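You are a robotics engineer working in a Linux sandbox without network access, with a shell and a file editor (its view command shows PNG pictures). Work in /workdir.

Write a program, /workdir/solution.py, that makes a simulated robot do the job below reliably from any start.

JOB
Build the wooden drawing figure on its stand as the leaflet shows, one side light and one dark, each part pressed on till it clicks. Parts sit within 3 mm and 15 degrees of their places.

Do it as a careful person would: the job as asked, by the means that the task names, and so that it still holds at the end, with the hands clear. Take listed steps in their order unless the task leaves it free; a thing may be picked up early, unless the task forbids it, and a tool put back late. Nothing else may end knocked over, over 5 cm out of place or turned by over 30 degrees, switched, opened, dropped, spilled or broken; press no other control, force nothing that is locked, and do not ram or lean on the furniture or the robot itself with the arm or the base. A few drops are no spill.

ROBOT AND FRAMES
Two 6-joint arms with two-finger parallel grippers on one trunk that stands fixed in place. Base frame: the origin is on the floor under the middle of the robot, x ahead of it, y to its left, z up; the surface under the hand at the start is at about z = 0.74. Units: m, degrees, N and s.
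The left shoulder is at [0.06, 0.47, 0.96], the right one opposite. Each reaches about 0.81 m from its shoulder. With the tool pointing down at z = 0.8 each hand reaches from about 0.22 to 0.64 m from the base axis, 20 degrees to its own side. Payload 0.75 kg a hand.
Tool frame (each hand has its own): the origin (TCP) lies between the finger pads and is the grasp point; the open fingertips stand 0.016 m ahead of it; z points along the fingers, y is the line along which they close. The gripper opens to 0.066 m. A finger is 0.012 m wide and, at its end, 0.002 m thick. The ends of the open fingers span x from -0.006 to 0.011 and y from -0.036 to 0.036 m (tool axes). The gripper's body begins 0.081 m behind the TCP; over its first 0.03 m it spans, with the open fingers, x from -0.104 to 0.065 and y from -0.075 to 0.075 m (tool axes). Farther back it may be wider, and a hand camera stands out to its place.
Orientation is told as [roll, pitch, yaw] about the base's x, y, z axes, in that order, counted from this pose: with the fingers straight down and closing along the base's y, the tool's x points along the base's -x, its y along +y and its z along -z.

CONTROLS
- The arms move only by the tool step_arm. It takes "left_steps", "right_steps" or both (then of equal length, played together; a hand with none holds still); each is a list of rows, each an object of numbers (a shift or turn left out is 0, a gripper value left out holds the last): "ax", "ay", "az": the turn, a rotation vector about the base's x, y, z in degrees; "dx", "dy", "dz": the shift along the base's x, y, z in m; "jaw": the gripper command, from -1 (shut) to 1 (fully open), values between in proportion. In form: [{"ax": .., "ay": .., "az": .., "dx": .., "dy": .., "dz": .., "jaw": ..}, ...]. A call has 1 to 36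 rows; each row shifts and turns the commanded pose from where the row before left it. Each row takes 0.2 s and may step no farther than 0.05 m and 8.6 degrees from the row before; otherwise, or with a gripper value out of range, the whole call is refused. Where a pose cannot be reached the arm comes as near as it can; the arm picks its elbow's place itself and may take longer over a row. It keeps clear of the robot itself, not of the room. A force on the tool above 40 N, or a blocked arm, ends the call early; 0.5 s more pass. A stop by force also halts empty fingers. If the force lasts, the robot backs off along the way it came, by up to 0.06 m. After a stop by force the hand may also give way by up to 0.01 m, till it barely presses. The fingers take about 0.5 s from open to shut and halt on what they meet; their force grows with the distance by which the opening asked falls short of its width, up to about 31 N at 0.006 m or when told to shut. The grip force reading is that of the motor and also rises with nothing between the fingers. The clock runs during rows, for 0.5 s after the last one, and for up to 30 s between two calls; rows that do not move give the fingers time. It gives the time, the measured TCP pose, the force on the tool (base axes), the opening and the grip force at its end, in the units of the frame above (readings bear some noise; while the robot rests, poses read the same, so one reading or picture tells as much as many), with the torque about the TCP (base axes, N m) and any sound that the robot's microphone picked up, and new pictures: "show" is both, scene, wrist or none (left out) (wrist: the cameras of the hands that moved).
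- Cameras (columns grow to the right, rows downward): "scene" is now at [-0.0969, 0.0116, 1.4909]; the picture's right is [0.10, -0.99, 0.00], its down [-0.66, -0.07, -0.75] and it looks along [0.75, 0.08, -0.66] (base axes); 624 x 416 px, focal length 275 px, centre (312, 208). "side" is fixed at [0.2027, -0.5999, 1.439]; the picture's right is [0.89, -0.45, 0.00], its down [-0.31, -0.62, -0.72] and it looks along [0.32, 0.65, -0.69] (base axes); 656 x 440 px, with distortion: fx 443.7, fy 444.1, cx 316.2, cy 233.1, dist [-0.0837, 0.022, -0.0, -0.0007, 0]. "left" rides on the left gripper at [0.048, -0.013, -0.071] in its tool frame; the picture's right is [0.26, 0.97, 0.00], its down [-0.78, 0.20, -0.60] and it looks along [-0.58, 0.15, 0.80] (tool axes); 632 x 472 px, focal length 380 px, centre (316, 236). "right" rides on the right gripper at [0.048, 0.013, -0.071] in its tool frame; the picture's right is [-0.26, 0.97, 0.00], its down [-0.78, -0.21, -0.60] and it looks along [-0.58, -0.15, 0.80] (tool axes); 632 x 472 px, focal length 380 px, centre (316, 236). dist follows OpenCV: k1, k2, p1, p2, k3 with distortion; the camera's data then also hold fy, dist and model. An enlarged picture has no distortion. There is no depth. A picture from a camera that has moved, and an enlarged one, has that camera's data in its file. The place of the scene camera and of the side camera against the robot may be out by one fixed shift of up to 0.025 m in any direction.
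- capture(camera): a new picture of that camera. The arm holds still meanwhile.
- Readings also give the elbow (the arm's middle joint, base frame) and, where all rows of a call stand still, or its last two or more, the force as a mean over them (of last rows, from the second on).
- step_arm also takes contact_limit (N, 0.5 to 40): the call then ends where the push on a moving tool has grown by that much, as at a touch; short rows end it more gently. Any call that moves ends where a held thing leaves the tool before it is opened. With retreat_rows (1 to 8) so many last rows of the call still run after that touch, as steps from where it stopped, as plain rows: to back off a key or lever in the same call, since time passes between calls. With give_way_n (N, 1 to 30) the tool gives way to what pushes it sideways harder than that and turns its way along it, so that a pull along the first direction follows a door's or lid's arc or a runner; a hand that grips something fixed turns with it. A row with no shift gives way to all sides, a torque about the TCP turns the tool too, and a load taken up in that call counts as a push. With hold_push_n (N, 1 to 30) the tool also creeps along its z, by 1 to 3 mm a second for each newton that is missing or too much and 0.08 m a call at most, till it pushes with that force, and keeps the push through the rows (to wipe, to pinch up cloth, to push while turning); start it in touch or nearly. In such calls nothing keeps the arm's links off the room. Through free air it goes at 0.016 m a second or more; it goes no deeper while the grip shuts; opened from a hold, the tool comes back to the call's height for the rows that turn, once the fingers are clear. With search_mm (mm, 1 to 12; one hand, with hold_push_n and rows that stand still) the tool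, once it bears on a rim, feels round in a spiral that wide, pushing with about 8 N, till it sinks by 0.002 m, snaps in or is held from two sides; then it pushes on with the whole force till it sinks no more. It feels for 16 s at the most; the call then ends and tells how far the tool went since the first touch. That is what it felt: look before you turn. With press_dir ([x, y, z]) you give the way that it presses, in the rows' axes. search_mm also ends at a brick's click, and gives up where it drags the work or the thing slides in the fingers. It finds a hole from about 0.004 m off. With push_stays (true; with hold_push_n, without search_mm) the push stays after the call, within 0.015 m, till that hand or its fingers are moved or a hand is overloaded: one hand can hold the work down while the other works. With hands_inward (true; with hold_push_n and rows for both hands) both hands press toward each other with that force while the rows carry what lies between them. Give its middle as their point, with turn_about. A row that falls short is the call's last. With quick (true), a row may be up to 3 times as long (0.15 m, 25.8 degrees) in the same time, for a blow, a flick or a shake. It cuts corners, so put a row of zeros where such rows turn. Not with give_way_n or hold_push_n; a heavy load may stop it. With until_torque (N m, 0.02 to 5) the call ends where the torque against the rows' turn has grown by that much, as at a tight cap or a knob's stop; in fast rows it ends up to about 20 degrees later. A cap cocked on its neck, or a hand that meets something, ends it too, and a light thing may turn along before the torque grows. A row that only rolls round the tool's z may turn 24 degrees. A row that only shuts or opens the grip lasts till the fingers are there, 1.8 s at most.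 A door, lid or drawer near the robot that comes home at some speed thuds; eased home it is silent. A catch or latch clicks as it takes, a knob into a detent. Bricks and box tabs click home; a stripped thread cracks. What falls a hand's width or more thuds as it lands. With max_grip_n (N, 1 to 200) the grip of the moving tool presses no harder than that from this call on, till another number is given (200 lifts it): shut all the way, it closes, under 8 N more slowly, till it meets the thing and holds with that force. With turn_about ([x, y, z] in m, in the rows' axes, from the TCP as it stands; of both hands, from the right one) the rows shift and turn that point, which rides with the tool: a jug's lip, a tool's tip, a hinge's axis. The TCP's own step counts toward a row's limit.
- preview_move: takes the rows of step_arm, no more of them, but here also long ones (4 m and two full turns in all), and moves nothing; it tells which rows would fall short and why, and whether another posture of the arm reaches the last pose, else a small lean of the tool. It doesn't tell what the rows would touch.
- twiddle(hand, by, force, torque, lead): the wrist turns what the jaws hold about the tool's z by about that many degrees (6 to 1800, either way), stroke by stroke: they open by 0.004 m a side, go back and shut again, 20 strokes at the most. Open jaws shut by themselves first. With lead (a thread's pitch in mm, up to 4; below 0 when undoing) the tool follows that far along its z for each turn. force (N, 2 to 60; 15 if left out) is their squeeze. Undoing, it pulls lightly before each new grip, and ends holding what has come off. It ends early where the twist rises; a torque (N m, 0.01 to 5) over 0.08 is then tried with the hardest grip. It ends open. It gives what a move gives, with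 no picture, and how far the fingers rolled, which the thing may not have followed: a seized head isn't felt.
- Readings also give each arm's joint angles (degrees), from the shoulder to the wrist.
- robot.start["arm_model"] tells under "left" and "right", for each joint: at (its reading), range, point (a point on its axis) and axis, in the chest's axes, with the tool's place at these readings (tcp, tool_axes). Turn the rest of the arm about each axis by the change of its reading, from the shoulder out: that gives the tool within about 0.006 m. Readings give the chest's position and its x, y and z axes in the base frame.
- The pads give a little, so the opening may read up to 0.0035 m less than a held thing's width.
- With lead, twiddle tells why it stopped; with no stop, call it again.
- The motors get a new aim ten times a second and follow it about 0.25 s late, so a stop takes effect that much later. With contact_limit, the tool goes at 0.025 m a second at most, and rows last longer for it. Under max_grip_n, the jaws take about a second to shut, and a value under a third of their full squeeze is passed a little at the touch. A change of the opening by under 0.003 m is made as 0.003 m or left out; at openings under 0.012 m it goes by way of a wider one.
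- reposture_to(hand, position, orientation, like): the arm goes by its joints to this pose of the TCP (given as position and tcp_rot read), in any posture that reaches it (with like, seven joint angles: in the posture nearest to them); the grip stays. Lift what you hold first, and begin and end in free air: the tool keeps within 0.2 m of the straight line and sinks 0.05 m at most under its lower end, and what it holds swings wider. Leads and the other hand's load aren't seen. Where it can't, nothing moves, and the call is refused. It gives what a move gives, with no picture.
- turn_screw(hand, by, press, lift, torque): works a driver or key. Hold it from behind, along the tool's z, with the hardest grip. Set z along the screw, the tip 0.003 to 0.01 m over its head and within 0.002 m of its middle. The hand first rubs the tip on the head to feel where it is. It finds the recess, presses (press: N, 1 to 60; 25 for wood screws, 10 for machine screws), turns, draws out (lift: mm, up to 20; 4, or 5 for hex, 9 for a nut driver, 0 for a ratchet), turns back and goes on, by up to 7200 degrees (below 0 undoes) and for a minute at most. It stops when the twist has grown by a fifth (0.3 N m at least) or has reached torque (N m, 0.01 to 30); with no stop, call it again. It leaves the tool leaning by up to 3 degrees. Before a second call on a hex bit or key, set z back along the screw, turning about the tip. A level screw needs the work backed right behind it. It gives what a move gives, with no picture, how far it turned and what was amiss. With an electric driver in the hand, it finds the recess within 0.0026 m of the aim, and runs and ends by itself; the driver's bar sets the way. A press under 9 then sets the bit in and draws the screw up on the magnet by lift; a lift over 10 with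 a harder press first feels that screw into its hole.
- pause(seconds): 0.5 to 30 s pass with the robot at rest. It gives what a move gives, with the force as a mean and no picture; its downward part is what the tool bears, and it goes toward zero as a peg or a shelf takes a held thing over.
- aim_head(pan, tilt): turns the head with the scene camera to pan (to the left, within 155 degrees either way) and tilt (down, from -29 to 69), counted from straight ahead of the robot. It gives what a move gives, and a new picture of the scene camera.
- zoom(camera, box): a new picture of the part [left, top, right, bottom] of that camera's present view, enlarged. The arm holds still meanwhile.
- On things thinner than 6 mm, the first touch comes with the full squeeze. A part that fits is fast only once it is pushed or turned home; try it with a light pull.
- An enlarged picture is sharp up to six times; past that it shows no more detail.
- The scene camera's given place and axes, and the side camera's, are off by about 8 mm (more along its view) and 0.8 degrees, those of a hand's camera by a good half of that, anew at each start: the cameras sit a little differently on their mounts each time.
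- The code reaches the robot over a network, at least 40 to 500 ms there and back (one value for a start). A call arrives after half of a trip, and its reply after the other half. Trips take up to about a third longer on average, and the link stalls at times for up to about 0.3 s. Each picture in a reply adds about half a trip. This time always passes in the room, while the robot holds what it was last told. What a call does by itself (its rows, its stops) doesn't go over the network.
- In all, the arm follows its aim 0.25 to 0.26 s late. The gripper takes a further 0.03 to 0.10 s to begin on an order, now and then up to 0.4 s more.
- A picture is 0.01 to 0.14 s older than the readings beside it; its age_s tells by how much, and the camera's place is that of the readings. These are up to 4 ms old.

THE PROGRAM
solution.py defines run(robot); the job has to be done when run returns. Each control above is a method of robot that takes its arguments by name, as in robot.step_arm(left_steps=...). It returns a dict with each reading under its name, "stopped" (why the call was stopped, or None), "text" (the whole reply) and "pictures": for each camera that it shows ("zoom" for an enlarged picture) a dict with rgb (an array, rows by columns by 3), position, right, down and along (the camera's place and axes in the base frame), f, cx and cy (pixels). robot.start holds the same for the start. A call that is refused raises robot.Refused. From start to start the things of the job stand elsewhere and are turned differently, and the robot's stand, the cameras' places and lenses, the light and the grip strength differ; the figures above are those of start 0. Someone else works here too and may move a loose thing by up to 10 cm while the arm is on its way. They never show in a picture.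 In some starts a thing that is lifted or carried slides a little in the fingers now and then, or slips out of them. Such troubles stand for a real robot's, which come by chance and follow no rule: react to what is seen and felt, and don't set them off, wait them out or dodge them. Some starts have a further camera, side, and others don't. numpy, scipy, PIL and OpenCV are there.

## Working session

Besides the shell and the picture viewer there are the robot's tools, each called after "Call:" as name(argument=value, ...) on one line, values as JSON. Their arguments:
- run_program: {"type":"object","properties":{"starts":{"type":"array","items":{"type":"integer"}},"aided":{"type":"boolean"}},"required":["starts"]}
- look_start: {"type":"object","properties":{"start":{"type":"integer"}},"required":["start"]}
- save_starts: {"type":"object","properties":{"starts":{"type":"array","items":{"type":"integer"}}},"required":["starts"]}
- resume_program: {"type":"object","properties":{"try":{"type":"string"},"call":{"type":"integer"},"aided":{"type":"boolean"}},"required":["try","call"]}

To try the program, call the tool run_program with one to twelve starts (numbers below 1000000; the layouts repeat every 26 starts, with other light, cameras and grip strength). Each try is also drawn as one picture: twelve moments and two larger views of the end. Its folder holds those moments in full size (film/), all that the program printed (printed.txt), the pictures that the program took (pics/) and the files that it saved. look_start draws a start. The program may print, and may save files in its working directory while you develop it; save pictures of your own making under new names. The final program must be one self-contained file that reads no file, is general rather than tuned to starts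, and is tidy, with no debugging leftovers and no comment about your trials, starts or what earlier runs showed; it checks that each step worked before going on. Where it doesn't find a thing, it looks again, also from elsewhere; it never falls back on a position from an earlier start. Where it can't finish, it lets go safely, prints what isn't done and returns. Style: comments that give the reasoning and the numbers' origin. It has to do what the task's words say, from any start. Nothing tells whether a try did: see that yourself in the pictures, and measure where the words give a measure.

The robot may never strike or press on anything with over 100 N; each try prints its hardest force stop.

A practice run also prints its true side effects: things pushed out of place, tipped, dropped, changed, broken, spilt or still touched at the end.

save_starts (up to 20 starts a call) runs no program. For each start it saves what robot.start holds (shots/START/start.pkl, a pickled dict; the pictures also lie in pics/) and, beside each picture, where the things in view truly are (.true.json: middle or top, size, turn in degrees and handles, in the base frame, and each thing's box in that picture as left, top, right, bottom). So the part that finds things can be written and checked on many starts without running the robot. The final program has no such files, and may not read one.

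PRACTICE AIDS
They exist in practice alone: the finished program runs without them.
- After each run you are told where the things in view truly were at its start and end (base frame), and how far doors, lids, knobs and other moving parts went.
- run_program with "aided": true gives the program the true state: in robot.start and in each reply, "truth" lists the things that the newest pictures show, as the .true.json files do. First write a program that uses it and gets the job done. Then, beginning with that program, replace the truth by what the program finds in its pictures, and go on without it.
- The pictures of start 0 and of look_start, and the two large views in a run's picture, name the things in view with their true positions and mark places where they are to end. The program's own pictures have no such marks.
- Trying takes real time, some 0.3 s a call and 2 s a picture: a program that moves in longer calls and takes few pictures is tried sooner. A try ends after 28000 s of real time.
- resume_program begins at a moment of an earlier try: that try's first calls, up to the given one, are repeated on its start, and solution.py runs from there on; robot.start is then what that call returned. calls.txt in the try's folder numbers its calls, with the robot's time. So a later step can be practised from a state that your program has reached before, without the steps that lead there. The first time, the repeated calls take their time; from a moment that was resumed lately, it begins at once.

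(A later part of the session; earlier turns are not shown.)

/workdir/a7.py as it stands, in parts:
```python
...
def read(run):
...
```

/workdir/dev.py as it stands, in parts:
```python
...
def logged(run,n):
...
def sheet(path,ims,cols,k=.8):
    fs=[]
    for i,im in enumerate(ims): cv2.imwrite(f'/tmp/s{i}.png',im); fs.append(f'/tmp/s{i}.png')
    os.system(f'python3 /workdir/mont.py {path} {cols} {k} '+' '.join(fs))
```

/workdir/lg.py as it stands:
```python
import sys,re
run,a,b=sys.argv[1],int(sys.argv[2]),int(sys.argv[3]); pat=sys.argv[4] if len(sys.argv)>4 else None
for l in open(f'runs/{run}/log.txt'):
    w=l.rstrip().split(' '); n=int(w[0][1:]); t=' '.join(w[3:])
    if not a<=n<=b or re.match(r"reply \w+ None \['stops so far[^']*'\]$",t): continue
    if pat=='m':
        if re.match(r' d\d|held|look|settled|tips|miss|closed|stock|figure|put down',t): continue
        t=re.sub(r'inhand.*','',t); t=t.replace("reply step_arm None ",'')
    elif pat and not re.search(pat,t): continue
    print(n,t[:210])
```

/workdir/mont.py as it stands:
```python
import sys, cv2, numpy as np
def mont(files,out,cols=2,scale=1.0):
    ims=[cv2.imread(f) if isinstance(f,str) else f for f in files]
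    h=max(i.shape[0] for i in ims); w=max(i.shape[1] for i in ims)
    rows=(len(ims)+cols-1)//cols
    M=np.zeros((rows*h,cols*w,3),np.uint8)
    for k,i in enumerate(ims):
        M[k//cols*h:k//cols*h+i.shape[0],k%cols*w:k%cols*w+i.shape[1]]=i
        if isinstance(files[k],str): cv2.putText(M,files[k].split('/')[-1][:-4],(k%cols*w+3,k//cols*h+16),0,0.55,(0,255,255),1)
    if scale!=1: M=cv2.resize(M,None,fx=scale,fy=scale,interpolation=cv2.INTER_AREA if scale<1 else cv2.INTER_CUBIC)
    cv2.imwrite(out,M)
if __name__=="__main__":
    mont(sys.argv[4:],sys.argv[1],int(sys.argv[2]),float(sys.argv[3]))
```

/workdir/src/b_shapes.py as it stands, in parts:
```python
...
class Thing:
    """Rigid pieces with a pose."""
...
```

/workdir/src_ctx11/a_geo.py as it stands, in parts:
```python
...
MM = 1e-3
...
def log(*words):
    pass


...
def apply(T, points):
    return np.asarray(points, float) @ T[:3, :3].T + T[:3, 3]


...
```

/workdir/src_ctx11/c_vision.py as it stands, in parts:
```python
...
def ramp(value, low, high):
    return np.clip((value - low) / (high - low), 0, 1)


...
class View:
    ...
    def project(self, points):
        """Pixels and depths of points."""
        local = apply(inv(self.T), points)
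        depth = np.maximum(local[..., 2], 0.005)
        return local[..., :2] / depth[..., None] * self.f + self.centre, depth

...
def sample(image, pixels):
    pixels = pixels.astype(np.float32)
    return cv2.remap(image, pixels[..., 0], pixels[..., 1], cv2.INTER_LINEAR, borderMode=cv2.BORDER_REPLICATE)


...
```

View /workdir/runs/039_start5/film.png

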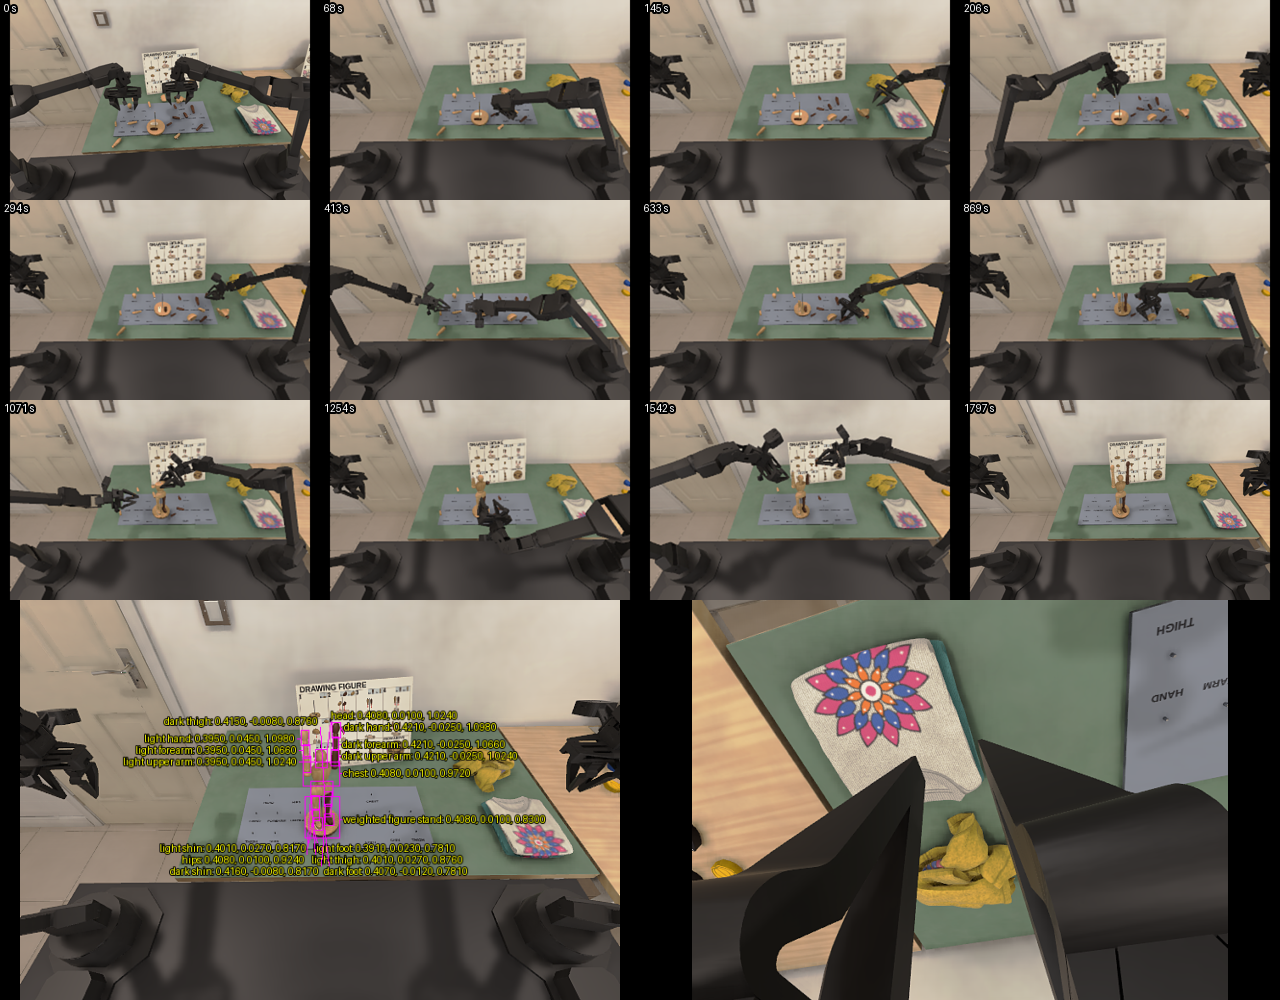

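```bash
cd /workdir && python3 lg.py 039_start5 462 523 | grep -v "hypoth\|settled\|^[0-9]*  d" | cut -c1-190; echo ======; python3 lg.py 039_start6 515 610 | grep -v "hypoth\|settled\|^[0-9]*  d" | cut -c1-190
```

```text
463 sight [-0.0 0.7 14.5] [-0.4 -0.3 -0.1] off [3.6 -0.5 1.0] [-0.5 -0.2 -0.6] site [426.6 -0.2 751.5] [0.1 -0.3 -91.8]
464 dip [-0.0 -0.5 8.0] [-1.1 -3.2 2.6]
465 down [-0.7 0.6 5.9] [-3.6 -8.4 5.3]
466 push 3 [-0.0 0.5 0.6] [1.5 0.6 6.2] 58.50
467 held d190 hi:0.47 [-0.2 -0.2 -0.2] [0.1 -0.6 -0.0] 58.50 1
469 sight [0.4 0.7 0.6] [1.2 -2.3 -0.5] off [4.0 -0.7 1.3] [-1.4 0.2 -0.6] site [426.4 -0.2 751.5] [0.2 -0.3 -92.7]
471 push 3 [0.5 0.0 0.1] [-2.0 -7.8 6.6] 58.50
472 reply step_arm None ['heard: snap']
472 push 6 [0.4 0.2 -0.6] [0.2 3.0 8.6] 58.10
473 eased [0.5 0.2 -0.7] [-0.8 -3.3 4.1]
477 BUILT hips 0 [0.0 0.0 -0.5]
477 STEP chest right 6.56 False False [0.0 0.0] False [4.1 7.2 -5.6] [-2.8 -4.8 -8.3]
481 shoulders 87 0.83 5.48
481 look right d194 ch:0.84 bo:0.76 [4.0 -3.2 1.4] [-0.3 2.1 -1.3]
483 look right d195 ch:0.85 bo:0.61 [4.6 -3.2 1.5] [-0.3 1.8 -1.3]
485 look right d196 ch:0.89 bo:0.68 [4.7 -3.4 1.7] [-0.6 1.6 -1.3]
486 miss [0.1 -0.2 0.2] [0.4 0.1 0.0] tips 0.87 lean [4.2 -7.0 0.0]
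487 closed 5 44.50 46.85
488 closed 12 44.10 46.85
490 held d197 ch:0.90 [-1.3 -0.2 -1.5] [0.6 1.8 1.1] 44.10 1
492 look right d198 daha:0.89 daupar:0.67 st:0.08 lifo:0.00 lish:0.00 dash:0.00 [4.2 -1.0 2.9] [-1.5 0.0 -1.0]
494 look right d199 daha:0.88 st:0.14 [3.9 -1.7 2.8] [-2.3 -0.1 -1.7]
495 put down 1 [-0.8 -1.1 1.3] [-8.3 -3.0 8.6]
499 look right d200 daha:0.93 daupar:0.55 st:0.20 dafo:0.14 dash:0.01 ch:0.80 [4.1 -1.5 0.5] [-1.2 -1.1 -1.7]
499 STEP chest right 1.05 True False [0.0 0.0] True [0.5 9.4 -3.4] [-0.1 -3.4 -9.4]
503 look right d201 ch:0.87 [4.7 -2.7 2.4] [-0.1 -0.6 -0.8]
505 look right d202 ch:0.86 [4.8 -2.8 2.5] [-0.1 -0.6 -0.8]
507 look right d203 ch:0.80 [4.8 -2.8 2.3] [-0.1 -0.6 -0.7]
508 miss [-0.7 -0.5 -0.3] [0.4 0.2 -0.1] tips 41.30 lean [0.0 -0.0 0.0]
509 closed 5 31.20 30.76
510 closed 200 30.40 30.76
512 held d204 ch:0.72 [0.3 -0.0 -1.3] [1.0 -1.4 -1.5] 30.40 1
513 figure d205 st:0.18 lifo:0.23 dafo:0.18 lish:0.03 dash:0.09 lith:0.02 dath:0.03 hi:0.05 None 0.12 [423.2 1.8 751.4] [0.1 -0.3 -95.9]
513 figure d206 st:0.65 lifo:0.42 dafo:0.59 lish:0.36 dash:0.70 lith:0.82 dath:0.79 hi:0.72 0 0.64 [409.5 9.1 751.5] [0.1 -0.3 -70.2]
516 look right d207  [2.3 0.3 0.8] [-0.7 0.1 -1.1]
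518 look left d208 daupar:0.81 st:0.73 lifo:0.22 dafo:0.70 lish:0.27 dash:0.72 lith:0.88 dath:0.87 hi:0.69 bo:0.89 [1.8 1.4 -0.3] [-0.1 -0.3 1.0]
519 held d209 ch:0.72 [0.3 0.0 -0.1] [0.2 -0.2 0.1] 30.40 1
521 sight [38.5 -2.5 37.5] [-1.3 -1.7 0.6] off [0.6 0.2 -1.6] [-1.5 1.6 -0.8] site [408.7 9.5 751.6] [0.1 -0.3 -70.5]
======
518 dip [-0.1 -0.2 6.9] [-2.2 8.3 4.7]
519 down [0.7 -0.1 1.4] [-3.2 10.2 5.1]
520 held d207 hi:0.60 [0.1 -0.0 -0.2] [-0.1 0.1 -0.2] 59.60 1
522 sight [0.1 -0.4 2.3] [-2.4 -0.9 -0.7] off [10.8 4.3 2.5] [2.3 0.3 -3.4] site [431.0 -3.1 751.3] [0.1 -0.3 -90.6]
524 reply step_arm None ['heard: snap']
524 push 3 [1.4 -0.3 -0.0] [-4.3 6.9 7.9] 59.20
525 eased [1.3 -0.5 -0.3] [-1.0 -2.0 1.4]
529 BUILT hips 0 [-0.0 0.0 -0.5]
529 STEP chest right 6.98 False False [0.0 0.0] False [4.1 7.2 -5.6] [-2.8 -4.8 -8.3]
533 shoulders 111 0.77 7.67
533 look right d211 ch:0.85 bo:0.68 [3.6 -0.0 -2.0] [-3.9 -1.9 0.6]
535 look right d212 ch:0.86 bo:0.44 [3.5 -0.6 -1.8] [-3.7 -2.0 0.3]
537 look right d213 ch:0.89 [3.4 -0.9 -1.7] [-4.3 -1.9 0.6]
538 miss [1.4 -0.6 0.6] [0.3 -0.1 0.1] tips 1.29 lean [-6.9 -4.3 0.0]
539 closed 5 44.40 46.85
540 closed 12 44.40 46.85
542 held d214 ch:0.89 [-1.3 -0.8 -1.6] [1.8 1.9 -0.6] 44.00 1
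544 look right d215 st:0.18 [23.6 -14.0 6.4] [-3.1 -1.7 0.3]
546 look right d216 daupar:0.01 st:0.01 [23.6 -14.0 6.4] [-3.1 -1.7 0.3]
547 put down 1 [1.7 1.4 3.5] [-6.7 -2.2 10.8]
551 look right d217 daupar:0.58 st:0.11 ch:0.73 [28.9 -16.3 2.5] [1.3 -0.3 1.1]
551 STEP chest right 1.07 True False [0.0 0.0] True [0.1 8.8 -4.7] [-0.0 -4.7 -8.8]
555 look right d218 ch:0.76 [-0.8 -16.2 -11.8] [-1.4 3.7 0.5]
557 look right d219 ch:0.55 [0.2 -15.3 -11.5] [-1.7 3.3 0.4]
559 look right d220 ch:0.53 [0.8 -14.6 -11.1] [-1.9 3.4 0.3]
560 miss [-0.8 0.3 -0.6] [-0.0 -0.0 -0.1] tips 40.33 lean [-0.0 0.0 0.0]
561 closed 5 31.40 30.64
562 closed 200 31.10 30.64
564 held d221 ch:0.74 [-2.1 0.4 2.2] [-9.2 -1.4 -5.2] 31.10 1
565 figure d222 st:0.09 lifo:0.08 dafo:0.29 lish:0.07 dash:0.13 lith:0.01 dath:0.06 hi:0.03 None 0.09 [431.8 -3.1 751.3] [0.1 -0.3 -92.6]
565 figure d223 st:0.67 lifo:0.65 dafo:0.62 lish:0.55 dash:0.75 lith:0.87 dath:0.80 hi:0.79 0 0.71 [408.1 -13.1 751.2] [0.2 -0.3 -119.0]
565 SETBACK the chest sits too far askew in the fingers
569 look right d224  [-2.9 -15.6 -10.5] [-1.6 3.4 0.6]
571 look right d225  [-2.9 -15.6 -10.5] [-1.6 3.4 0.6]
572 put down 1 [-1.2 -0.7 -0.1] [-7.1 -6.8 5.5]
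576 look right d226 ch:0.76 [-4.2 -17.1 -10.9] [-0.1 4.2 0.3]
585 figure d227 st:0.70 lifo:0.58 dafo:0.61 lish:0.67 dash:0.77 lith:0.88 dath:0.80 hi:0.80 None 0.73 [407.9 -13.2 751.2] [0.2 -0.3 -119.2]
585 check d228 st:0.70 lifo:0.58 dafo:0.61 lish:0.67 dash:0.77 lith:0.87 dath:0.81 hi:0.80
585 shoulders 108 0.64 0.64
585 stock doubtful ['chest'] chest:1.69 MISSING []
588 shoulders 164 0.69 1.32
588 look right d229 daha:0.92 daupar:0.91 ch:0.83 bo:0.95 [5.4 -2.5 10.8] [-3.0 4.7 0.9]
588 shoulders 159 0.69 2.01
588 stock doubtful ['chest'] MISSING []
588 STEP chest right 4.40 True False [0.0 0.0] True [2.5 4.4 -8.7] [-4.2 -7.6 -5.0]
591 shoulders 93 0.70 2.71
591 look right d230 ch:0.77 [-3.1 -10.9 -7.1] [-1.8 2.5 2.4]
593 look right d231 ch:0.75 [-2.2 -11.0 -5.5] [-1.8 2.4 2.4]
595 look right d232 ch:0.75 [-2.0 -11.0 -4.9] [-1.8 2.5 2.4]
596 miss [-0.3 0.2 -1.7] [-0.1 0.1 -0.0] tips 37.70 lean [0.0 0.0 -0.0]
597 closed 5 31.10 30.16
598 closed 200 30.30 30.16
600 held d233 ch:0.65 [0.3 0.0 0.2] [0.3 -1.0 -0.3] 30.30 1
601 figure d234 st:0.70 lifo:0.57 dafo:0.63 lish:0.67 dash:0.76 lith:0.87 dath:0.80 hi:0.79 None 0.72 [407.9 -13.2 751.2] [0.2 -0.3 -119.3]
603 look right d235 lifa:0.74 [3.4 -7.8 8.2] [-3.2 -1.6 3.9]
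605 look left d236 daupar:0.81 dafa:0.82 st:0.73 lifo:0.51 dafo:0.58 lish:0.51 dash:0.74 lith:0.89 dath:0.78 hi:0.72 [7.1 -0.4 5.2] [2.1 -1.2 -2.5]
606 held d237 ch:0.64 [0.1 -0.1 0.1] [-0.2 0.0 0.2] 30.30 1
608 sight [17.4 -2.3 72.3] [0.0 2.3 0.4] off [2.6 -4.1 4.0] [-2.0 -1.7 2.2] site [407.7 -13.2 751.2] [0.2 -0.3 -119.4]
```

```bash
cd /workdir && for n in 474 475 476 477 478 479 480 489 491 493; do grep "^#$n " -A22 runs/039_start5/raw.txt | awk -v n=$n 'NR==1{print} NR>1&&/^#/{exit} /^(left|right)_(position|force|joint angles)/{printf "   %s",$0} END{print ""}' | cut -c1-330; done; python3 mont.py v/a.png 3 0.8 runs/039_start5/d194.jpg runs/039_start5/d198.jpg runs/039_start5/d200.jpg runs/039_start5/d205.jpg runs/039_start6/d215.jpg runs/039_start6/d222.jpg
```

```text
#474 step_arm {'right_steps': ('1 rows', [0, 0, 0], 1.0)} 
   left_position: [0.3644, 0.1446, 0.9438]   left_force: [-0.2, 0.8, 1.4]   left_joint angles: [23.5, 22.0, 0.0, 128.1, 112.5, 73.6, -52.5]   right_position: [0.421, 0.0, 0.9124]   right_force: [-0.8, 0.4, 0.8]   right_joint angles: [71.7, 51.5, 0.0, 70.0, -87.2, 77.4, 119.6]
#475 step_arm {'right_steps': ('1 rows', [0.0003, 0.0006, 0.0058], None)} 
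   left_position: [0.3644, 0.1446, 0.9438]   left_force: [-1.6, 0.5, 1.5]   left_joint angles: [23.5, 22.0, 0.0, 128.1, 112.5, 73.6, -52.5]   right_position: [0.421, -0.0002, 0.9123]   right_force: [-1.6, -4.2, -0.4]   right_joint angles: [71.7, 51.5, 0.0, 70.0, -87.2, 77.4, 119.3]
#476 step_arm {'right_steps': ('3 rows', [-0.0275, 0.003, 0.0084], None)} 
   left_position: [0.3643, 0.1444, 0.9435]   left_force: [0.0, 0.4, 1.6]   left_joint angles: [23.5, 22.0, 0.0, 128.1, 112.5, 73.6, -52.5]   right_position: [0.3951, 0.0051, 0.9159]   right_force: [4.8, 14.6, -6.1]   right_joint angles: [74.5, 50.4, 0.0, 71.7, -86.2, 79.5, 119.7]
#477 step_arm {'right_steps': ('5 rows', [-0.0515, 0.0075, -0.0011], None)} 
   left_position: [0.3643, 0.1444, 0.9435]   left_force: [-0.5, 0.9, 1.5]   left_joint angles: [23.5, 22.0, 0.0, 128.1, 112.5, 73.6, -52.5]   right_position: [0.3437, 0.0118, 0.9147]   right_force: [3.1, 12.9, -6.6]   right_joint angles: [80.2, 49.7, 0.0, 73.4, -83.4, 84.1, 121.1]
#478 step_arm {'left_steps': ('22 rows', [-0.0871, 0.3685, 0.1199], None)} 
   left_position: [0.2763, 0.5083, 1.0624]   left_force: [0.7, 0.1, -3.4]   left_joint angles: [-9.6, -26.9, 0.0, 115.5, -0.4, 90.7, -8.8]   right_position: [0.3431, 0.0106, 0.9153]   right_force: [2.2, 11.0, -5.3]   right_joint angles: [80.2, 49.5, 0.0, 73.8, -83.3, 84.2, 121.3]
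#479 step_arm {'right_steps': ('1 rows', [0, 0, 0], 0.8135778443371708)} 
   left_position: [0.2764, 0.5084, 1.0626]   left_force: [1.5, -1.0, -2.2]   left_joint angles: [-9.7, -26.9, 0.0, 115.4, -0.4, 90.7, -8.8]   right_position: [0.3429, 0.0102, 0.9148]   right_force: [1.9, 3.0, -3.9]   right_joint angles: [80.2, 49.4, 0.0, 73.8, -83.1, 84.2, 121.3]
#480 step_arm {'right_steps': ('31 rows', [0.0509, -0.3825, -0.1056], None)} 
   left_position: [0.2768, 0.509, 1.0633]   left_force: [2.4, 0.1, -0.8]   left_joint angles: [-9.7, -27.0, 0.0, 115.3, -0.5, 90.7, -8.8]   right_position: [0.3923, -0.3681, 0.8296]   right_force: [0.7, 1.7, 4.0]   right_joint angles: [33.1, 20.1, 0.0, 116.8, -34.5, 58.1, -65.4]
#489 step_arm {'right_steps': ('6 rows', [0.0016, 0.0023, 0.0568], None)} 
   left_position: [0.2773, 0.509, 1.0642]   left_force: [2.0, 0.2, -0.9]   left_joint angles: [-9.8, -27.1, 0.0, 115.2, -0.5, 90.7, -8.7]   right_position: [0.3991, -0.3943, 0.8064]   right_force: [2.1, 1.4, -6.4]   right_joint angles: [28.7, 21.6, 0.0, 120.3, -38.7, 50.7, -65.2]
#491 step_arm {'right_steps': ('26 rows', [0.1075, 0.1364, 0.0038], None)} 
   left_position: [0.277, 0.5092, 1.0646]   left_force: [0.1, 0.7, -0.1]   left_joint angles: [-9.8, -27.1, 0.0, 115.2, -0.5, 90.7, -8.7]   right_position: [0.504, -0.2547, 0.8137]   right_force: [-5.6, -0.4, 5.0]   right_joint angles: [11.2, 32.9, 0.0, 116.6, 108.7, 41.4, -145.4]
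#493 step_arm {'right_steps': ('4 rows', [-0.004, 0.006, -0.0306], None)} 
   left_position: [0.277, 0.5093, 1.0647]   left_force: [0.6, 0.2, -0.1]   left_joint angles: [-9.8, -27.1, 0.0, 115.2, -0.5, 90.7, -8.7]   right_position: [0.5023, -0.2542, 0.7839]   right_force: [-6.0, -2.6, 4.6]   right_joint angles: [11.5, 37.6, 0.0, 116.3, 114.0, 42.4, -151.9]
```

View /workdir/v/a.png

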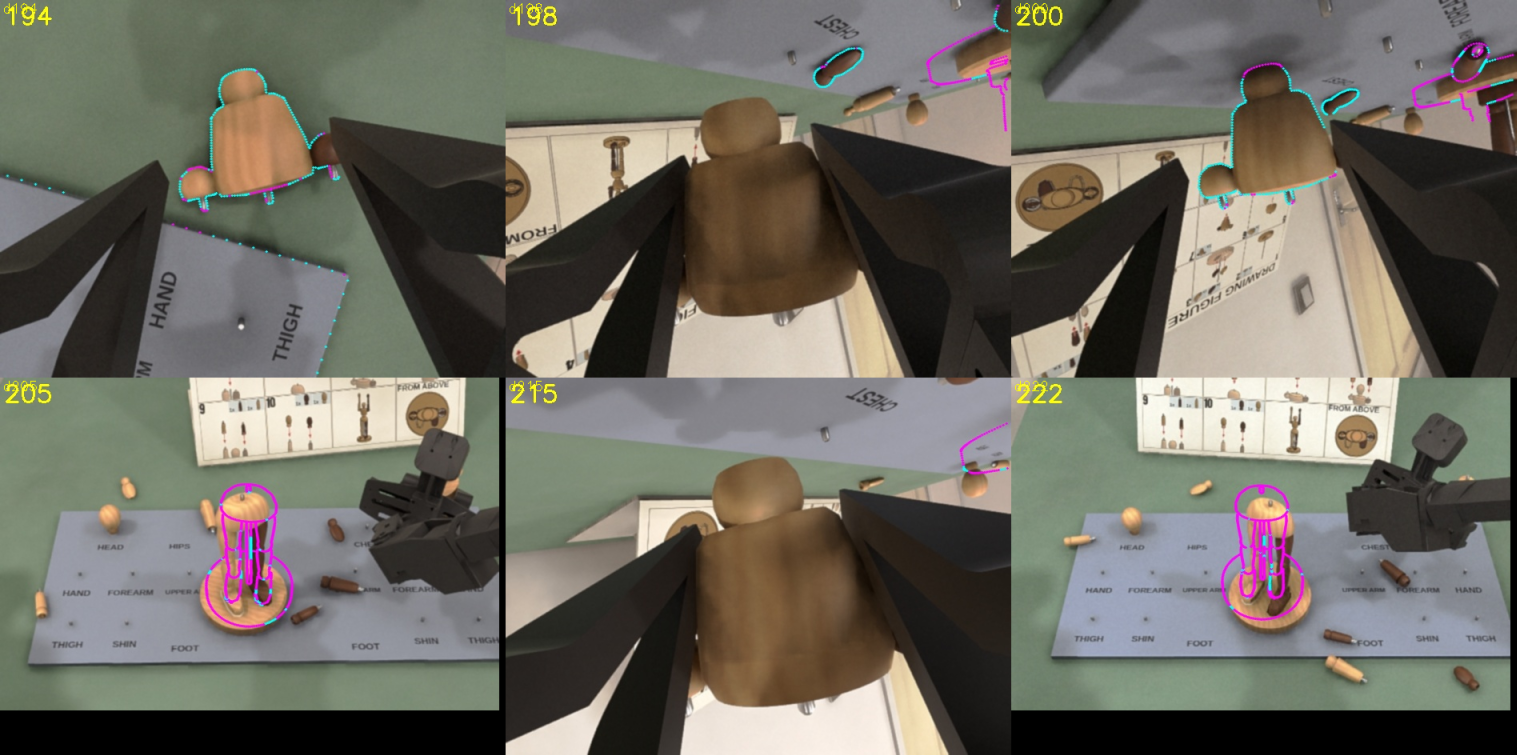

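```bash
cd /workdir && cat > t31.py <<'EOF'
import re,sys,glob,os
import numpy as np
# where the figure moved between sights
for f in sorted(sum([glob.glob(f'runs/{a}*/log.txt') for a in sys.argv[1:]],[])):
    last=None; built=''; out=[]
    for l in open(f):
        w=l.split(' ')
        if len(w)<4: continue
        if w[3]=='BUILT': built=' '.join(w[4:-4])
        if w[3]=='sight':
            b=re.findall(r'\[([^\]]*)\]',l); p=np.r_[[float(x) for x in b[-2].split()][:2],float(b[-1].split()[2])]
            if last is not None and (np.linalg.norm((p-last)[:2])>5 or abs(p[2]-last[2])>5): out.append(f'{w[0]} after {built}: {np.round(p-last,0)}')
            last=p
    if last is not None: print(f.split('/')[1],*out,sep=' | ')
EOF
python3 t31.py 03; for r in 039_start5:473 039_start6:525; do n=${r#*:}; for k in 0 1 2 3 4; do grep "^#$((n+k)) " -A22 runs/${r%:*}/raw.txt | awk 'NR==1{printf "%s",$0} NR>1&&/^#/{exit} /^right_(position|force|tcp_rot|finger_gap|grasp_force|moment)/{sub("right_","");printf " %s",$0} END{print ""}' | cut -c1-330; done; done
```

```text
031_start4
031_start9
032_start30
032_start35
034_start35
036_start13
036_start3
036_start37
036_start54
037_start17 | c563 after hips: [-6.  4. 11.]
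037_start18
037_start37
037_start8
039_start10
039_start12
039_start5 | c521 after hips: [-18.  10.  22.]
039_start6 | c608 after hips: [-23. -10. -29.]
#473 step_arm {'right_steps': ('1 rows', [0.001, 0.0019, 0.0155], None)}  position: [0.4213, 0.0003, 0.9145] tcp_rot: [-7.0, -81.7, -1.7] force: [-0.8, -3.3, 4.1] moment: [0.13, -0.1, -0.06] finger_gap: 0.0581 grasp_force: 31.6
#474 step_arm {'right_steps': ('1 rows', [0, 0, 0], 1.0)}  position: [0.421, 0.0, 0.9124] tcp_rot: [-5.6, -81.1, -3.3] force: [-0.8, 0.4, 0.8] moment: [0.01, -0.16, -0.08] finger_gap: 0.0661 grasp_force: 0.2
#475 step_arm {'right_steps': ('1 rows', [0.0003, 0.0006, 0.0058], None)}  position: [0.421, -0.0002, 0.9123] tcp_rot: [-7.6, -81.1, -1.4] force: [-1.6, -4.2, -0.4] moment: [0.01, 0.11, 0.11] finger_gap: 0.0661 grasp_force: 0.0
#476 step_arm {'right_steps': ('3 rows', [-0.0275, 0.003, 0.0084], None)}  position: [0.3951, 0.0051, 0.9159] tcp_rot: [-9.4, -81.2, 1.0] force: [4.8, 14.6, -6.1] moment: [-0.11, 0.0, 0.22] finger_gap: 0.0661 grasp_force: 0.1
#477 step_arm {'right_steps': ('5 rows', [-0.0515, 0.0075, -0.0011], None)}  position: [0.3437, 0.0118, 0.9147] tcp_rot: [-9.5, -81.2, 1.1] force: [3.1, 12.9, -6.6] moment: [-0.12, 0.01, 0.21] finger_gap: 0.0661 grasp_force: 0.0
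#525 step_arm {'left_steps': ('1 rows', [0.0003, -0.0006, 0.0078], None)}  position: [0.3522, -0.1355, 0.9446] tcp_rot: [83.5, 2.9, -0.6] force: [-0.3, -1.1, 2.1] moment: [-0.01, 0.05, 0.08] finger_gap: 0.0659 grasp_force: 0.1
#526 step_arm {'left_steps': ('1 rows', [0, 0, 0], 1.0)}  position: [0.3521, -0.1355, 0.9445] tcp_rot: [83.5, 2.9, -0.6] force: [0.1, -0.4, 1.7] moment: [0.02, 0.04, 0.02] finger_gap: 0.0659 grasp_force: 0.0
#527 step_arm {'left_steps': ('1 rows', [0.0001, -0.0009, 0.0072], None)}  position: [0.3521, -0.1355, 0.9445] tcp_rot: [83.5, 2.9, -0.6] force: [-0.8, -0.3, 1.9] moment: [0.0, 0.08, 0.03] finger_gap: 0.0659 grasp_force: 0.1
#528 step_arm {'left_steps': ('3 rows', [-0.0279, 0.0006, 0.0045], None)}  position: [0.3521, -0.1355, 0.9444] tcp_rot: [83.5, 2.9, -0.6] force: [-0.4, 0.0, 1.1] moment: [-0.02, 0.04, 0.08] finger_gap: 0.0659 grasp_force: 0.0
#529 step_arm {'left_steps': ('5 rows', [-0.0529, -0.0007, 0.0057], None)}  position: [0.352, -0.1355, 0.9444] tcp_rot: [83.5, 2.9, -0.6] force: [-0.2, -0.8, 1.4] moment: [0.0, 0.07, 0.02] finger_gap: 0.0659 grasp_force: 0.0
```

```bash
cd /workdir && python3 lg.py 039_start10 88 125 | grep -v "hypoth\|settled\|^[0-9]*  d" | cut -c1-200; echo ======; python3 lg.py 039_start12 112 160 | grep -v "hypoth\|settled\|^[0-9]*  d" | cut -c1-200; echo =====;  python3 lg.py 039_start12 575 680 | grep -v "hypoth\|settled\|^[0-9]*  d" | cut -c1-200
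```

```text
88 held d024 dafo:0.79 [-1.9 -0.5 -0.2] [0.6 -1.5 1.6] 14.20 1
90 look right d025 st:0.92 bo:0.55 [1.3 -4.4 4.5] [-2.9 -0.1 4.1]
92 look right d026 st:0.91 [1.4 -4.5 4.2] [-2.8 0.3 4.3]
93 put down 1 [1.3 -0.1 0.1] [-12.3 -9.5 6.9]
97 look right d027 st:0.89 dafo:0.87 bo:0.88 [2.6 -2.0 3.4] [-3.1 -0.1 3.9]
97 STEP stand left 8.39 True False [0.5 0.0] True [-3.0 -5.2 -8.0] [4.0 6.9 -6.0]
101 look left d028 bo:0.88 [3.2 7.3 -3.3] [-0.2 1.7 2.2]
103 look left d029 bo:0.88 [3.2 7.3 -3.3] [-0.2 1.7 2.2]
105 look left d030 bo:0.88 [3.2 7.3 -3.3] [-0.2 1.7 2.2]
106 miss [0.3 -1.0 0.2] [0.2 -0.2 0.1] tips 98.68 lean [1.4 -7.6 0.0]
107 closed 5 5.00 4.02
108 closed 200 4.60 4.02
110 held d031 st:0.89 [-3.0 -0.1 2.5] [0.4 2.4 1.0] 4.60 1
111 reply step_arm stopped in row 7 (left hand): the force on the tool passed its limit at 40 N (the readings are from after the stop); the commanded pose is now the measured one ['stops so far: 1, th
111 SETBACK the left arm was stopped (stopped in row 7 (left hand): the force on the tool passed its limit at 40 N (the readings are from after the stop); the commanded pose is now the measured one)
116 look left d032 daha:0.92 dash:0.94 dafo:0.88 [2.0 7.1 0.1] [1.6 0.4 2.6]
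118 look left d033 daha:0.87 dash:0.87 dafo:0.86 [2.1 6.9 -0.1] [1.7 0.3 2.5]
119 put down 1 [-0.5 0.7 3.4] [-6.7 5.6 -2.0]
124 look left d034 daha:0.91 dash:0.90 dafo:0.85 [1.6 6.5 0.4] [1.6 0.5 2.5]
======
112 closed 200 42.40 42.84
114 held d034 dafo:0.85 [0.2 -0.4 -0.6] [-0.1 1.1 -0.3] 42.40 1
116 look right d035 dash:0.86 ch:0.69 [0.0 0.6 -5.2] [0.3 4.0 2.9]
118 look right d036 dash:0.88 ch:0.69 [-0.4 0.8 -5.9] [0.7 3.9 2.9]
119 put down 1 [-0.9 -1.6 0.5] [-8.5 -9.9 8.3]
123 shoulders 36 0.67 3.70
123 look right d037 dash:0.81 ch:0.84 dafa:0.75 dafo:0.87 [0.9 0.6 -4.2] [0.8 4.9 2.3]
123 STEP stand left 1.87 True False [0.0 0.0] True [-4.3 -4.3 -8.0] [5.6 5.6 -6.0]
127 look left d038  [5.6 4.7 2.3] [0.5 -1.1 -0.0]
129 look left d039  [5.6 4.7 2.3] [0.5 -1.1 -0.0]
131 look left d040  [5.6 4.7 2.3] [0.5 -1.1 -0.0]
134 miss [0.8 0.1 -2.1] [-0.1 0.0 0.3] tips 94.47 lean [0.9 -7.2 0.0]
135 closed 5 5.00 4.08
136 closed 200 4.60 4.08
138 held d041 st:0.81 [4.4 -0.4 -6.6] [-6.9 -5.2 -1.0] 4.50 1
139 reply step_arm stopped in row 4 (left hand): the force on the tool passed its limit at 40 N (the readings are from after the stop); the commanded pose is now the measured one ['stops so far: 1, th
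139 SETBACK the left arm was stopped (stopped in row 4 (left hand): the force on the tool passed its limit at 40 N (the readings are from after the stop); the commanded pose is now the measured one)
144 look left d042 daha:0.88 dash:0.84 ch:0.77 dafo:0.87 [9.2 10.2 5.7] [2.1 -2.3 -2.2]
146 look left d043 daha:0.87 ch:0.68 dafo:0.79 [9.2 10.7 5.0] [2.0 -2.3 -2.3]
147 put down 1 [-2.7 0.9 4.5] [-9.9 10.8 -1.3]
152 look left d044 daha:0.92 dash:0.86 ch:0.75 dafo:0.89 [9.1 10.7 3.5] [2.1 -2.7 -2.4]
160 shoulders 141 -0.71 -0.71
160 shoulders 75 0.66 1.37
160 shoulders 84 0.64 2.02
160 stock doubtful ['light hand', 'light thigh', 'light upper arm', 'chest', 'dark forearm'] dark forearm:1.76 stand:1.73 chest:1.60 light thigh:1.49 light hand:1.48 light upper arm:1.36 MISSING []
160 STEP stand right 0.06 True False [0.0 0.0] True [1.3 2.2 -9.7] [-4.8 -8.4 -2.6]
=====
575 held d218 ch:0.79 [0.2 -0.2 -0.4] [0.5 1.1 0.5] 44.90 1
577 look right d219 daha:0.75 bo:0.88 [10.9 -11.1 0.3] [3.7 -0.3 2.8]
579 look right d220 daha:0.59 bo:0.89 [10.9 -11.4 -0.2] [3.5 -0.0 2.8]
580 put down 0.70 [-0.0 1.1 -0.2] [-8.9 -0.3 6.5]
584 shoulders 28 0.83 6.17
584 look right d221 daha:0.77 ch:0.71 bo:0.94 [9.6 -13.4 0.4] [3.9 -0.1 2.6]
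584 STEP chest right 2.13 True False [0.0 0.0] True [-0.1 7.7 -6.4] [-0.1 6.4 7.7]
588 shoulders 22 0.68 6.85
588 look right d222 dafa:0.91 ch:0.49 bo:0.84 [-4.0 -9.0 -1.5] [-0.5 -1.5 4.5]
588 stock doubtful ['chest'] MISSING ['chest']
597 figure d223 st:0.67 lifo:0.34 dafo:0.44 lish:0.44 dash:0.76 lith:0.80 dath:0.81 hi:0.78 None 0.66 [376.9 9.3 751.9] [0.1 -0.2 -91.4]
597 check d224 st:0.66 lifo:0.29 dafo:0.48 lish:0.44 dash:0.75 lith:0.80 dath:0.82 hi:0.74
597 shoulders 137 0.64 0.64
597 stock doubtful [] chest:1.73 MISSING []
600 look right d225 dafa:0.91 ch:0.62 bo:0.90 [5.8 -3.6 6.3] [-2.8 2.7 2.4]
600 stock doubtful ['chest'] MISSING ['chest']
603 look left d226 daupar:0.83 st:0.64 lifo:0.53 dafo:0.32 lish:0.19 dash:0.60 bo:0.92 [6.4 9.8 -3.6] [1.7 -1.7 0.4]
603 stock doubtful [] MISSING ['chest']
605 look left d227 daha:0.84 dafa:0.77 st:0.55 lifo:0.45 dafo:0.38 lish:0.30 dash:0.57 lith:0.47 dath:0.61 bo:0.93 [6.6 5.6 -2.7] [0.9 -2.1 -0.2]
605 stock doubtful [] MISSING ['chest']
608 look right d228 daha:0.93 dafa:0.92 bo:0.92 [5.5 3.4 6.5] [-3.1 1.8 2.6]
608 stock doubtful [] MISSING ['chest']
610 look right d229 dafa:0.88 [7.3 -0.7 2.8] [-3.1 0.6 2.8]
610 stock doubtful [] MISSING ['chest']
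613 look left d230 daupar:0.84 st:0.82 lifo:0.49 lish:0.53 lith:0.64 bo:0.90 [3.9 1.0 3.7] [2.4 0.7 0.8]
613 stock doubtful [] MISSING ['chest']
615 look left d231 he:0.92 lifa:0.54 bo:0.93 [-0.8 -0.6 -3.3] [1.8 -0.7 0.6]
615 stock doubtful ['light forearm'] MISSING ['chest']
618 look right d232 dafa:0.75 [8.4 -6.0 8.9] [-2.3 2.4 2.5]
618 stock doubtful [] MISSING ['chest']
620 look right d233 bo:0.87 [6.8 -2.8 5.3] [-1.9 1.9 3.5]
620 stock doubtful [] MISSING ['chest']
623 look left d234 he:0.93 daupar:0.88 lifa:0.77 liha:0.83 liupar:0.78 bo:0.95 [9.2 -0.0 3.0] [-1.8 2.1 -0.2]
623 stock doubtful ['light hand'] light hand:1.49 MISSING ['chest']
625 look left d235 he:0.95 lifa:0.86 liupar:0.83 liha:0.83 bo:0.90 [15.1 -2.2 -2.5] [-2.9 1.8 -0.9]
625 stock doubtful [] MISSING ['chest']
627 look left d236 daupar:0.73 st:0.80 lifo:0.59 dafo:0.43 lish:0.70 dash:0.78 lith:0.79 dath:0.87 hi:0.83 bo:0.88 [7.4 5.8 -2.3] [-0.9 1.5 -1.4]
627 on base d237 ch:0.28 [414.5 -2.2 782.1] -1.13
630 look right d238 daupar:0.82 st:0.83 lifo:0.61 dafo:0.25 lish:0.79 dash:0.61 lith:0.85 dath:0.92 hi:0.76 bo:0.89 [-1.0 0.3 2.7] [-1.8 0.4 4.6]
630 on base d239 ch:0.23 [414.1 28.9 782.6] -1.07
630 SETBACK the chest is not to be seen
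641 figure d240 st:0.67 lifo:0.35 dafo:0.43 lish:0.46 dash:0.76 lith:0.79 dath:0.80 hi:0.79 None 0.66 [376.9 9.3 751.8] [-0.1 -0.1 -91.5]
641 check d241 st:0.67 lifo:0.35 dafo:0.42 lish:0.46 dash:0.75 lith:0.79 dath:0.80 hi:0.79
641 shoulders 140 0.61 0.61
641 stock doubtful [] chest:1.73 MISSING []
643 shoulders 147 0.49 1.10
643 look right d242 dafa:0.86 ch:0.77 bo:0.83 [4.9 -2.9 3.7] [-3.5 1.3 2.3]
643 shoulders 150 0.50 1.60
643 stock doubtful ['chest'] MISSING []
643 STEP chest right 3.29 True False [0.0 0.0] True [0.2 7.6 -6.4] [-0.2 -6.4 -7.6]
646 look right d243 ch:0.72 [-3.3 -13.5 -5.5] [-0.6 2.4 3.5]
648 look right d244 ch:0.76 [-3.0 -13.5 -5.0] [-0.6 2.3 3.5]
650 look right d245 ch:0.72 [-3.0 -13.4 -5.1] [-0.5 2.2 3.4]
651 miss [-0.7 -0.8 -0.5] [0.1 0.2 0.1] tips 39.46 lean [-0.0 -0.0 0.0]
652 closed 5 31.80 30.46
653 closed 200 31.00 30.46
655 held d246 ch:0.66 [0.2 0.3 0.0] [-0.2 -0.0 0.6] 31.00 1
656 figure d247 st:0.67 lifo:0.35 dafo:0.43 lish:0.46 dash:0.75 lith:0.79 dath:0.80 hi:0.78 None 0.66 [376.9 9.3 751.8] [-0.1 -0.1 -91.4]
658 look right d248 he:0.95 [10.0 -2.6 2.9] [1.8 -2.6 2.8]
660 look left d249 daha:0.90 dash:0.82 lith:0.83 dath:0.81 hi:0.74 [14.6 7.8 -3.0] [0.1 2.5 -1.0]
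661 held d250 ch:0.67 [0.1 0.0 0.1] [0.2 0.0 0.1] 31.00 1
663 sight [26.0 -0.4 68.0] [0.7 2.5 -1.1] off [7.5 -4.4 9.7] [1.2 -2.3 3.1] site [377.4 9.8 751.9] [-0.1 -0.1 -91.0]
667 held d254 ch:0.66 [0.0 -0.0 -0.0] [0.0 0.1 -0.0] 30.90 1
669 sight [-1.0 -0.2 15.7] [-0.3 -0.2 -0.0] off [7.8 -3.8 8.7] [1.2 -2.4 3.3] site [376.7 9.7 751.9] [-0.1 -0.1 -90.8]
671 dip [-0.2 -0.0 6.4] [-0.4 -2.2 3.0]
672 down [0.3 -0.1 2.3] [-6.7 -6.7 1.6]
673 held d258 ch:0.66 [0.1 -0.0 -0.0] [0.0 0.2 -0.1] 30.90 1
675 sight [0.1 -0.4 2.4] [-1.4 -1.6 0.3] off [7.5 -3.9 8.8] [1.0 -2.3 3.3] site [376.3 9.8 751.9] [-0.1 -0.2 -91.0]
677 reply step_arm None ['heard: snap', 'stops so far: 1, the hardest at 40 N']
677 push 3 [1.2 0.1 0.4] [-2.5 -4.4 4.8] 30.90
678 eased [1.8 -0.7 0.4] [0.5 -1.4 2.0]
```

```bash
cd /workdir && for r in 039_start10:108 039_start12:136; do n=${r#*:}; for k in 0 1 3 4; do grep "^#$((n+k)) " -A22 runs/${r%:*}/raw.txt | awk 'NR==1{printf "%s",$0} NR>1&&/^#/{exit} /^left_(position|force|joint angles|moment)/{sub("left_","");printf " %s",$0} END{print ""}' | cut -c1-330; done; done; python3 mont.py v/a.png 3 0.8 runs/039_start12/d221.jpg runs/039_start12/d222.jpg runs/039_start12/d225.jpg runs/039_start12/d242.jpg runs/039_start12/d040.jpg runs/039_start10/d030.jpg
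```

```text
#108 step_arm {'left_steps': ('2 rows', [0, 0, 0], None), 'max_grip_n': 200}  position: [0.5876, 0.0238, 0.8781] force: [-3.7, 2.5, 1.8] moment: [-0.14, 0.31, -0.09] joint angles: [44.5, 58.3, 0.0, 36.7, -18.8, 53.9, 39.6]
#109 step_arm {'left_steps': ('10 rows', [0.0011, -0.002, 0.0709], None)}  position: [0.5897, 0.0219, 0.935] force: [-9.3, 9.7, -4.9] moment: [-0.09, -0.18, 0.06] joint angles: [44.6, 58.9, 0.0, 25.0, -17.0, 63.8, 36.0]
#111 step_arm {'left_steps': ('36 rows', [-0.1417, 0.0086, 0.0398], None)}  position: [0.5671, 0.0264, 0.8912] force: [-15.8, 15.9, -6.2] moment: [-0.18, -0.09, -0.14] joint angles: [43.4, 58.8, 0.0, 30.2, -8.4, 65.6, 19.3]
#112 step_arm {'left_steps': ('1 rows', [0, 0, 0], None)}  position: [0.5672, 0.0265, 0.8923] force: [-16.2, 15.1, -7.0] moment: [-0.19, -0.19, -0.16] joint angles: [43.5, 58.8, 0.0, 30.1, -8.5, 65.6, 19.3]
#136 step_arm {'left_steps': ('2 rows', [0, 0, 0], None), 'max_grip_n': 200}  position: [0.6077, 0.1007, 0.8685] force: [10.4, -6.0, 0.1] moment: [-0.13, -0.08, 0.16] joint angles: [29.3, 51.8, 0.0, 50.1, 20.4, 51.3, -28.8]
#137 step_arm {'left_steps': ('7 rows', [0.0045, 0.0014, 0.0746], None)}  position: [0.6088, 0.1001, 0.9203] force: [2.8, -1.3, -12.5] moment: [-0.06, -0.18, -0.06] joint angles: [29.3, 49.8, 0.0, 44.0, 18.4, 58.7, -25.4]
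#139 step_arm {'left_steps': ('36 rows', [-0.2456, -0.0968, -0.0444], None)}  position: [0.6029, 0.1097, 0.9278] force: [-8.6, 4.6, -3.9] moment: [-0.07, 0.11, 0.06] joint angles: [28.8, 48.6, 0.0, 44.0, 18.0, 62.3, -24.5]
#140 step_arm {'left_steps': ('1 rows', [0, 0, 0], None)}  position: [0.6028, 0.1094, 0.9267] force: [-9.3, 5.8, -3.5] moment: [0.01, 0.11, 0.07] joint angles: [28.8, 48.7, 0.0, 43.9, 18.0, 62.3, -24.5]
```

View /workdir/v/a.png

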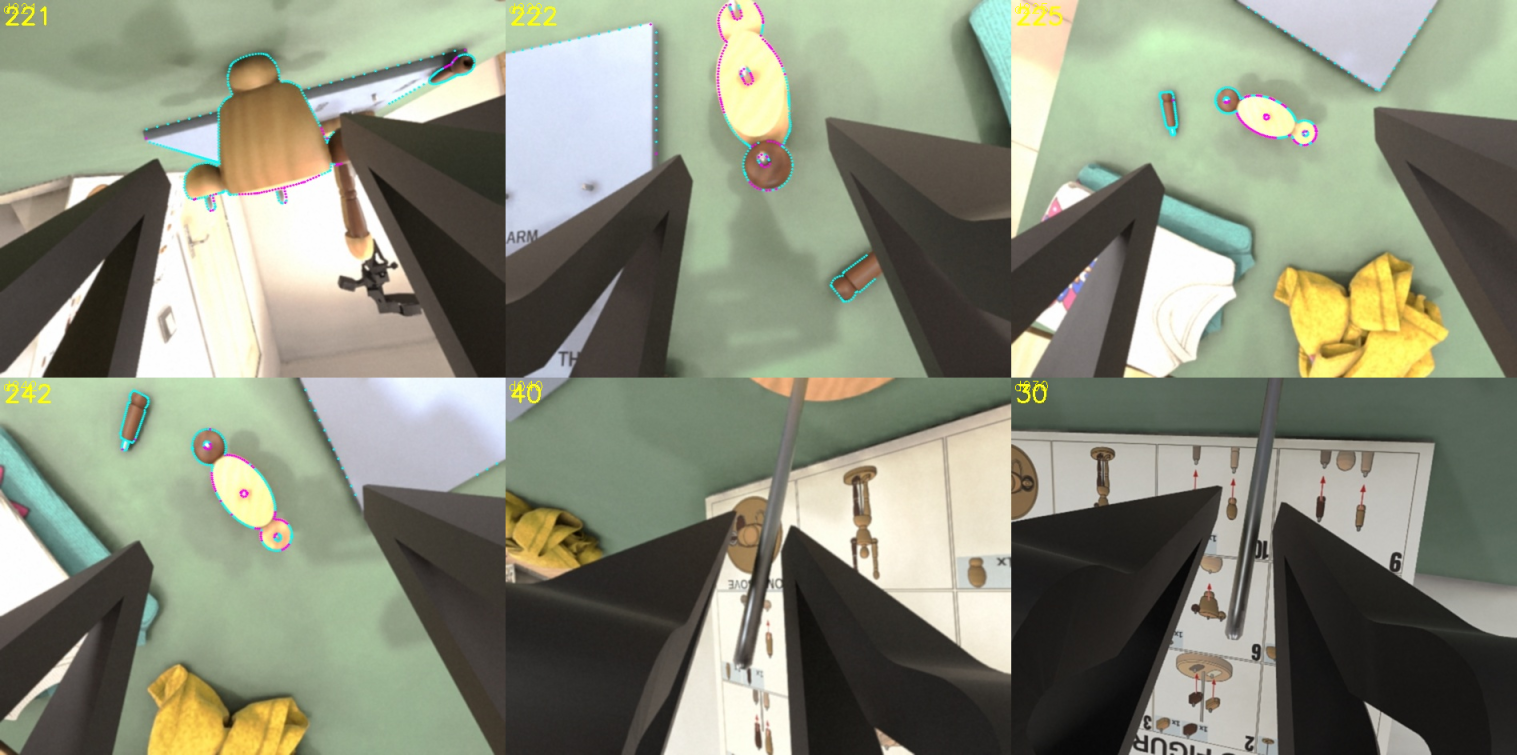

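```bash
cd /workdir && cat > t32.py <<'EOF'
exec(open('dev.py').read())
ims=[]
def wood2(rgb):
    r, g, b = np.moveaxis(np.log(rgb + 8), -1, 0)
    clipped = ramp(rgb[..., 0], 240, 252)
    return ramp(r - b + 0.1*clipped, 0.22, 0.42) * ramp(r - g + 0.12*clipped, 0.02, 0.12) * ramp(g - b, 0.68, 0.55) * ramp(g - b, -0.04, 0.05)
for run,n in (('039_start12',222),('039_start12',225),('039_start12',221),('039_start12',243)):
    v,th,sc=logged(run,n)
    ch=Thing('chest',dict(th)['chest']); px=v.project(apply(ch.T,np.array([(0,8,60),(10,0,64),(-10,3,64),(-37,4,59),(-20,0,62)])*MM))[0]
    print(sample(v.rgb,px[None])[0].round().tolist())
    ims+=[v.rgb[:,:,::-1],v.wood*255,wood2(v.rgb)*255]
v,_,_=logged('039_start12',221); print(v.rgb[300,400],v.rgb[350,300],v.rgb[380,220],v.rgb[420,450])
sheet('v/a.png',ims,3,.55)
EOF
OMP_NUM_THREADS=1 python3 t32.py
```

```text
[[255.0, 254.0, 192.0], [255.0, 255.0, 193.0], [255.0, 255.0, 191.0], [255.0, 255.0, 180.0], [254.0, 254.0, 186.0]]
[[255.0, 255.0, 199.0], [255.0, 255.0, 223.0], [254.0, 254.0, 185.0], [254.0, 253.0, 176.0], [254.0, 255.0, 191.0]]
[[246.0, 176.0, 122.0], [254.0, 254.0, 222.0], [253.0, 253.0, 190.0], [254.0, 232.0, 160.0], [233.0, 192.0, 130.0]]
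[[254.0, 252.0, 172.0], [255.0, 247.0, 169.0], [179.0, 157.0, 138.0], [253.0, 251.0, 250.0], [165.0, 142.0, 121.0]]
[254.81 254.52 254.69] [252.62 249.66 226.72] [254.91 254.08 254.38] [173.58 158.98 146.84][ WARN:0@6.290] global loadsave.cpp:1063 imwrite_ Unsupported depth image for selected encoder is fallbacked to CV_8U.
```

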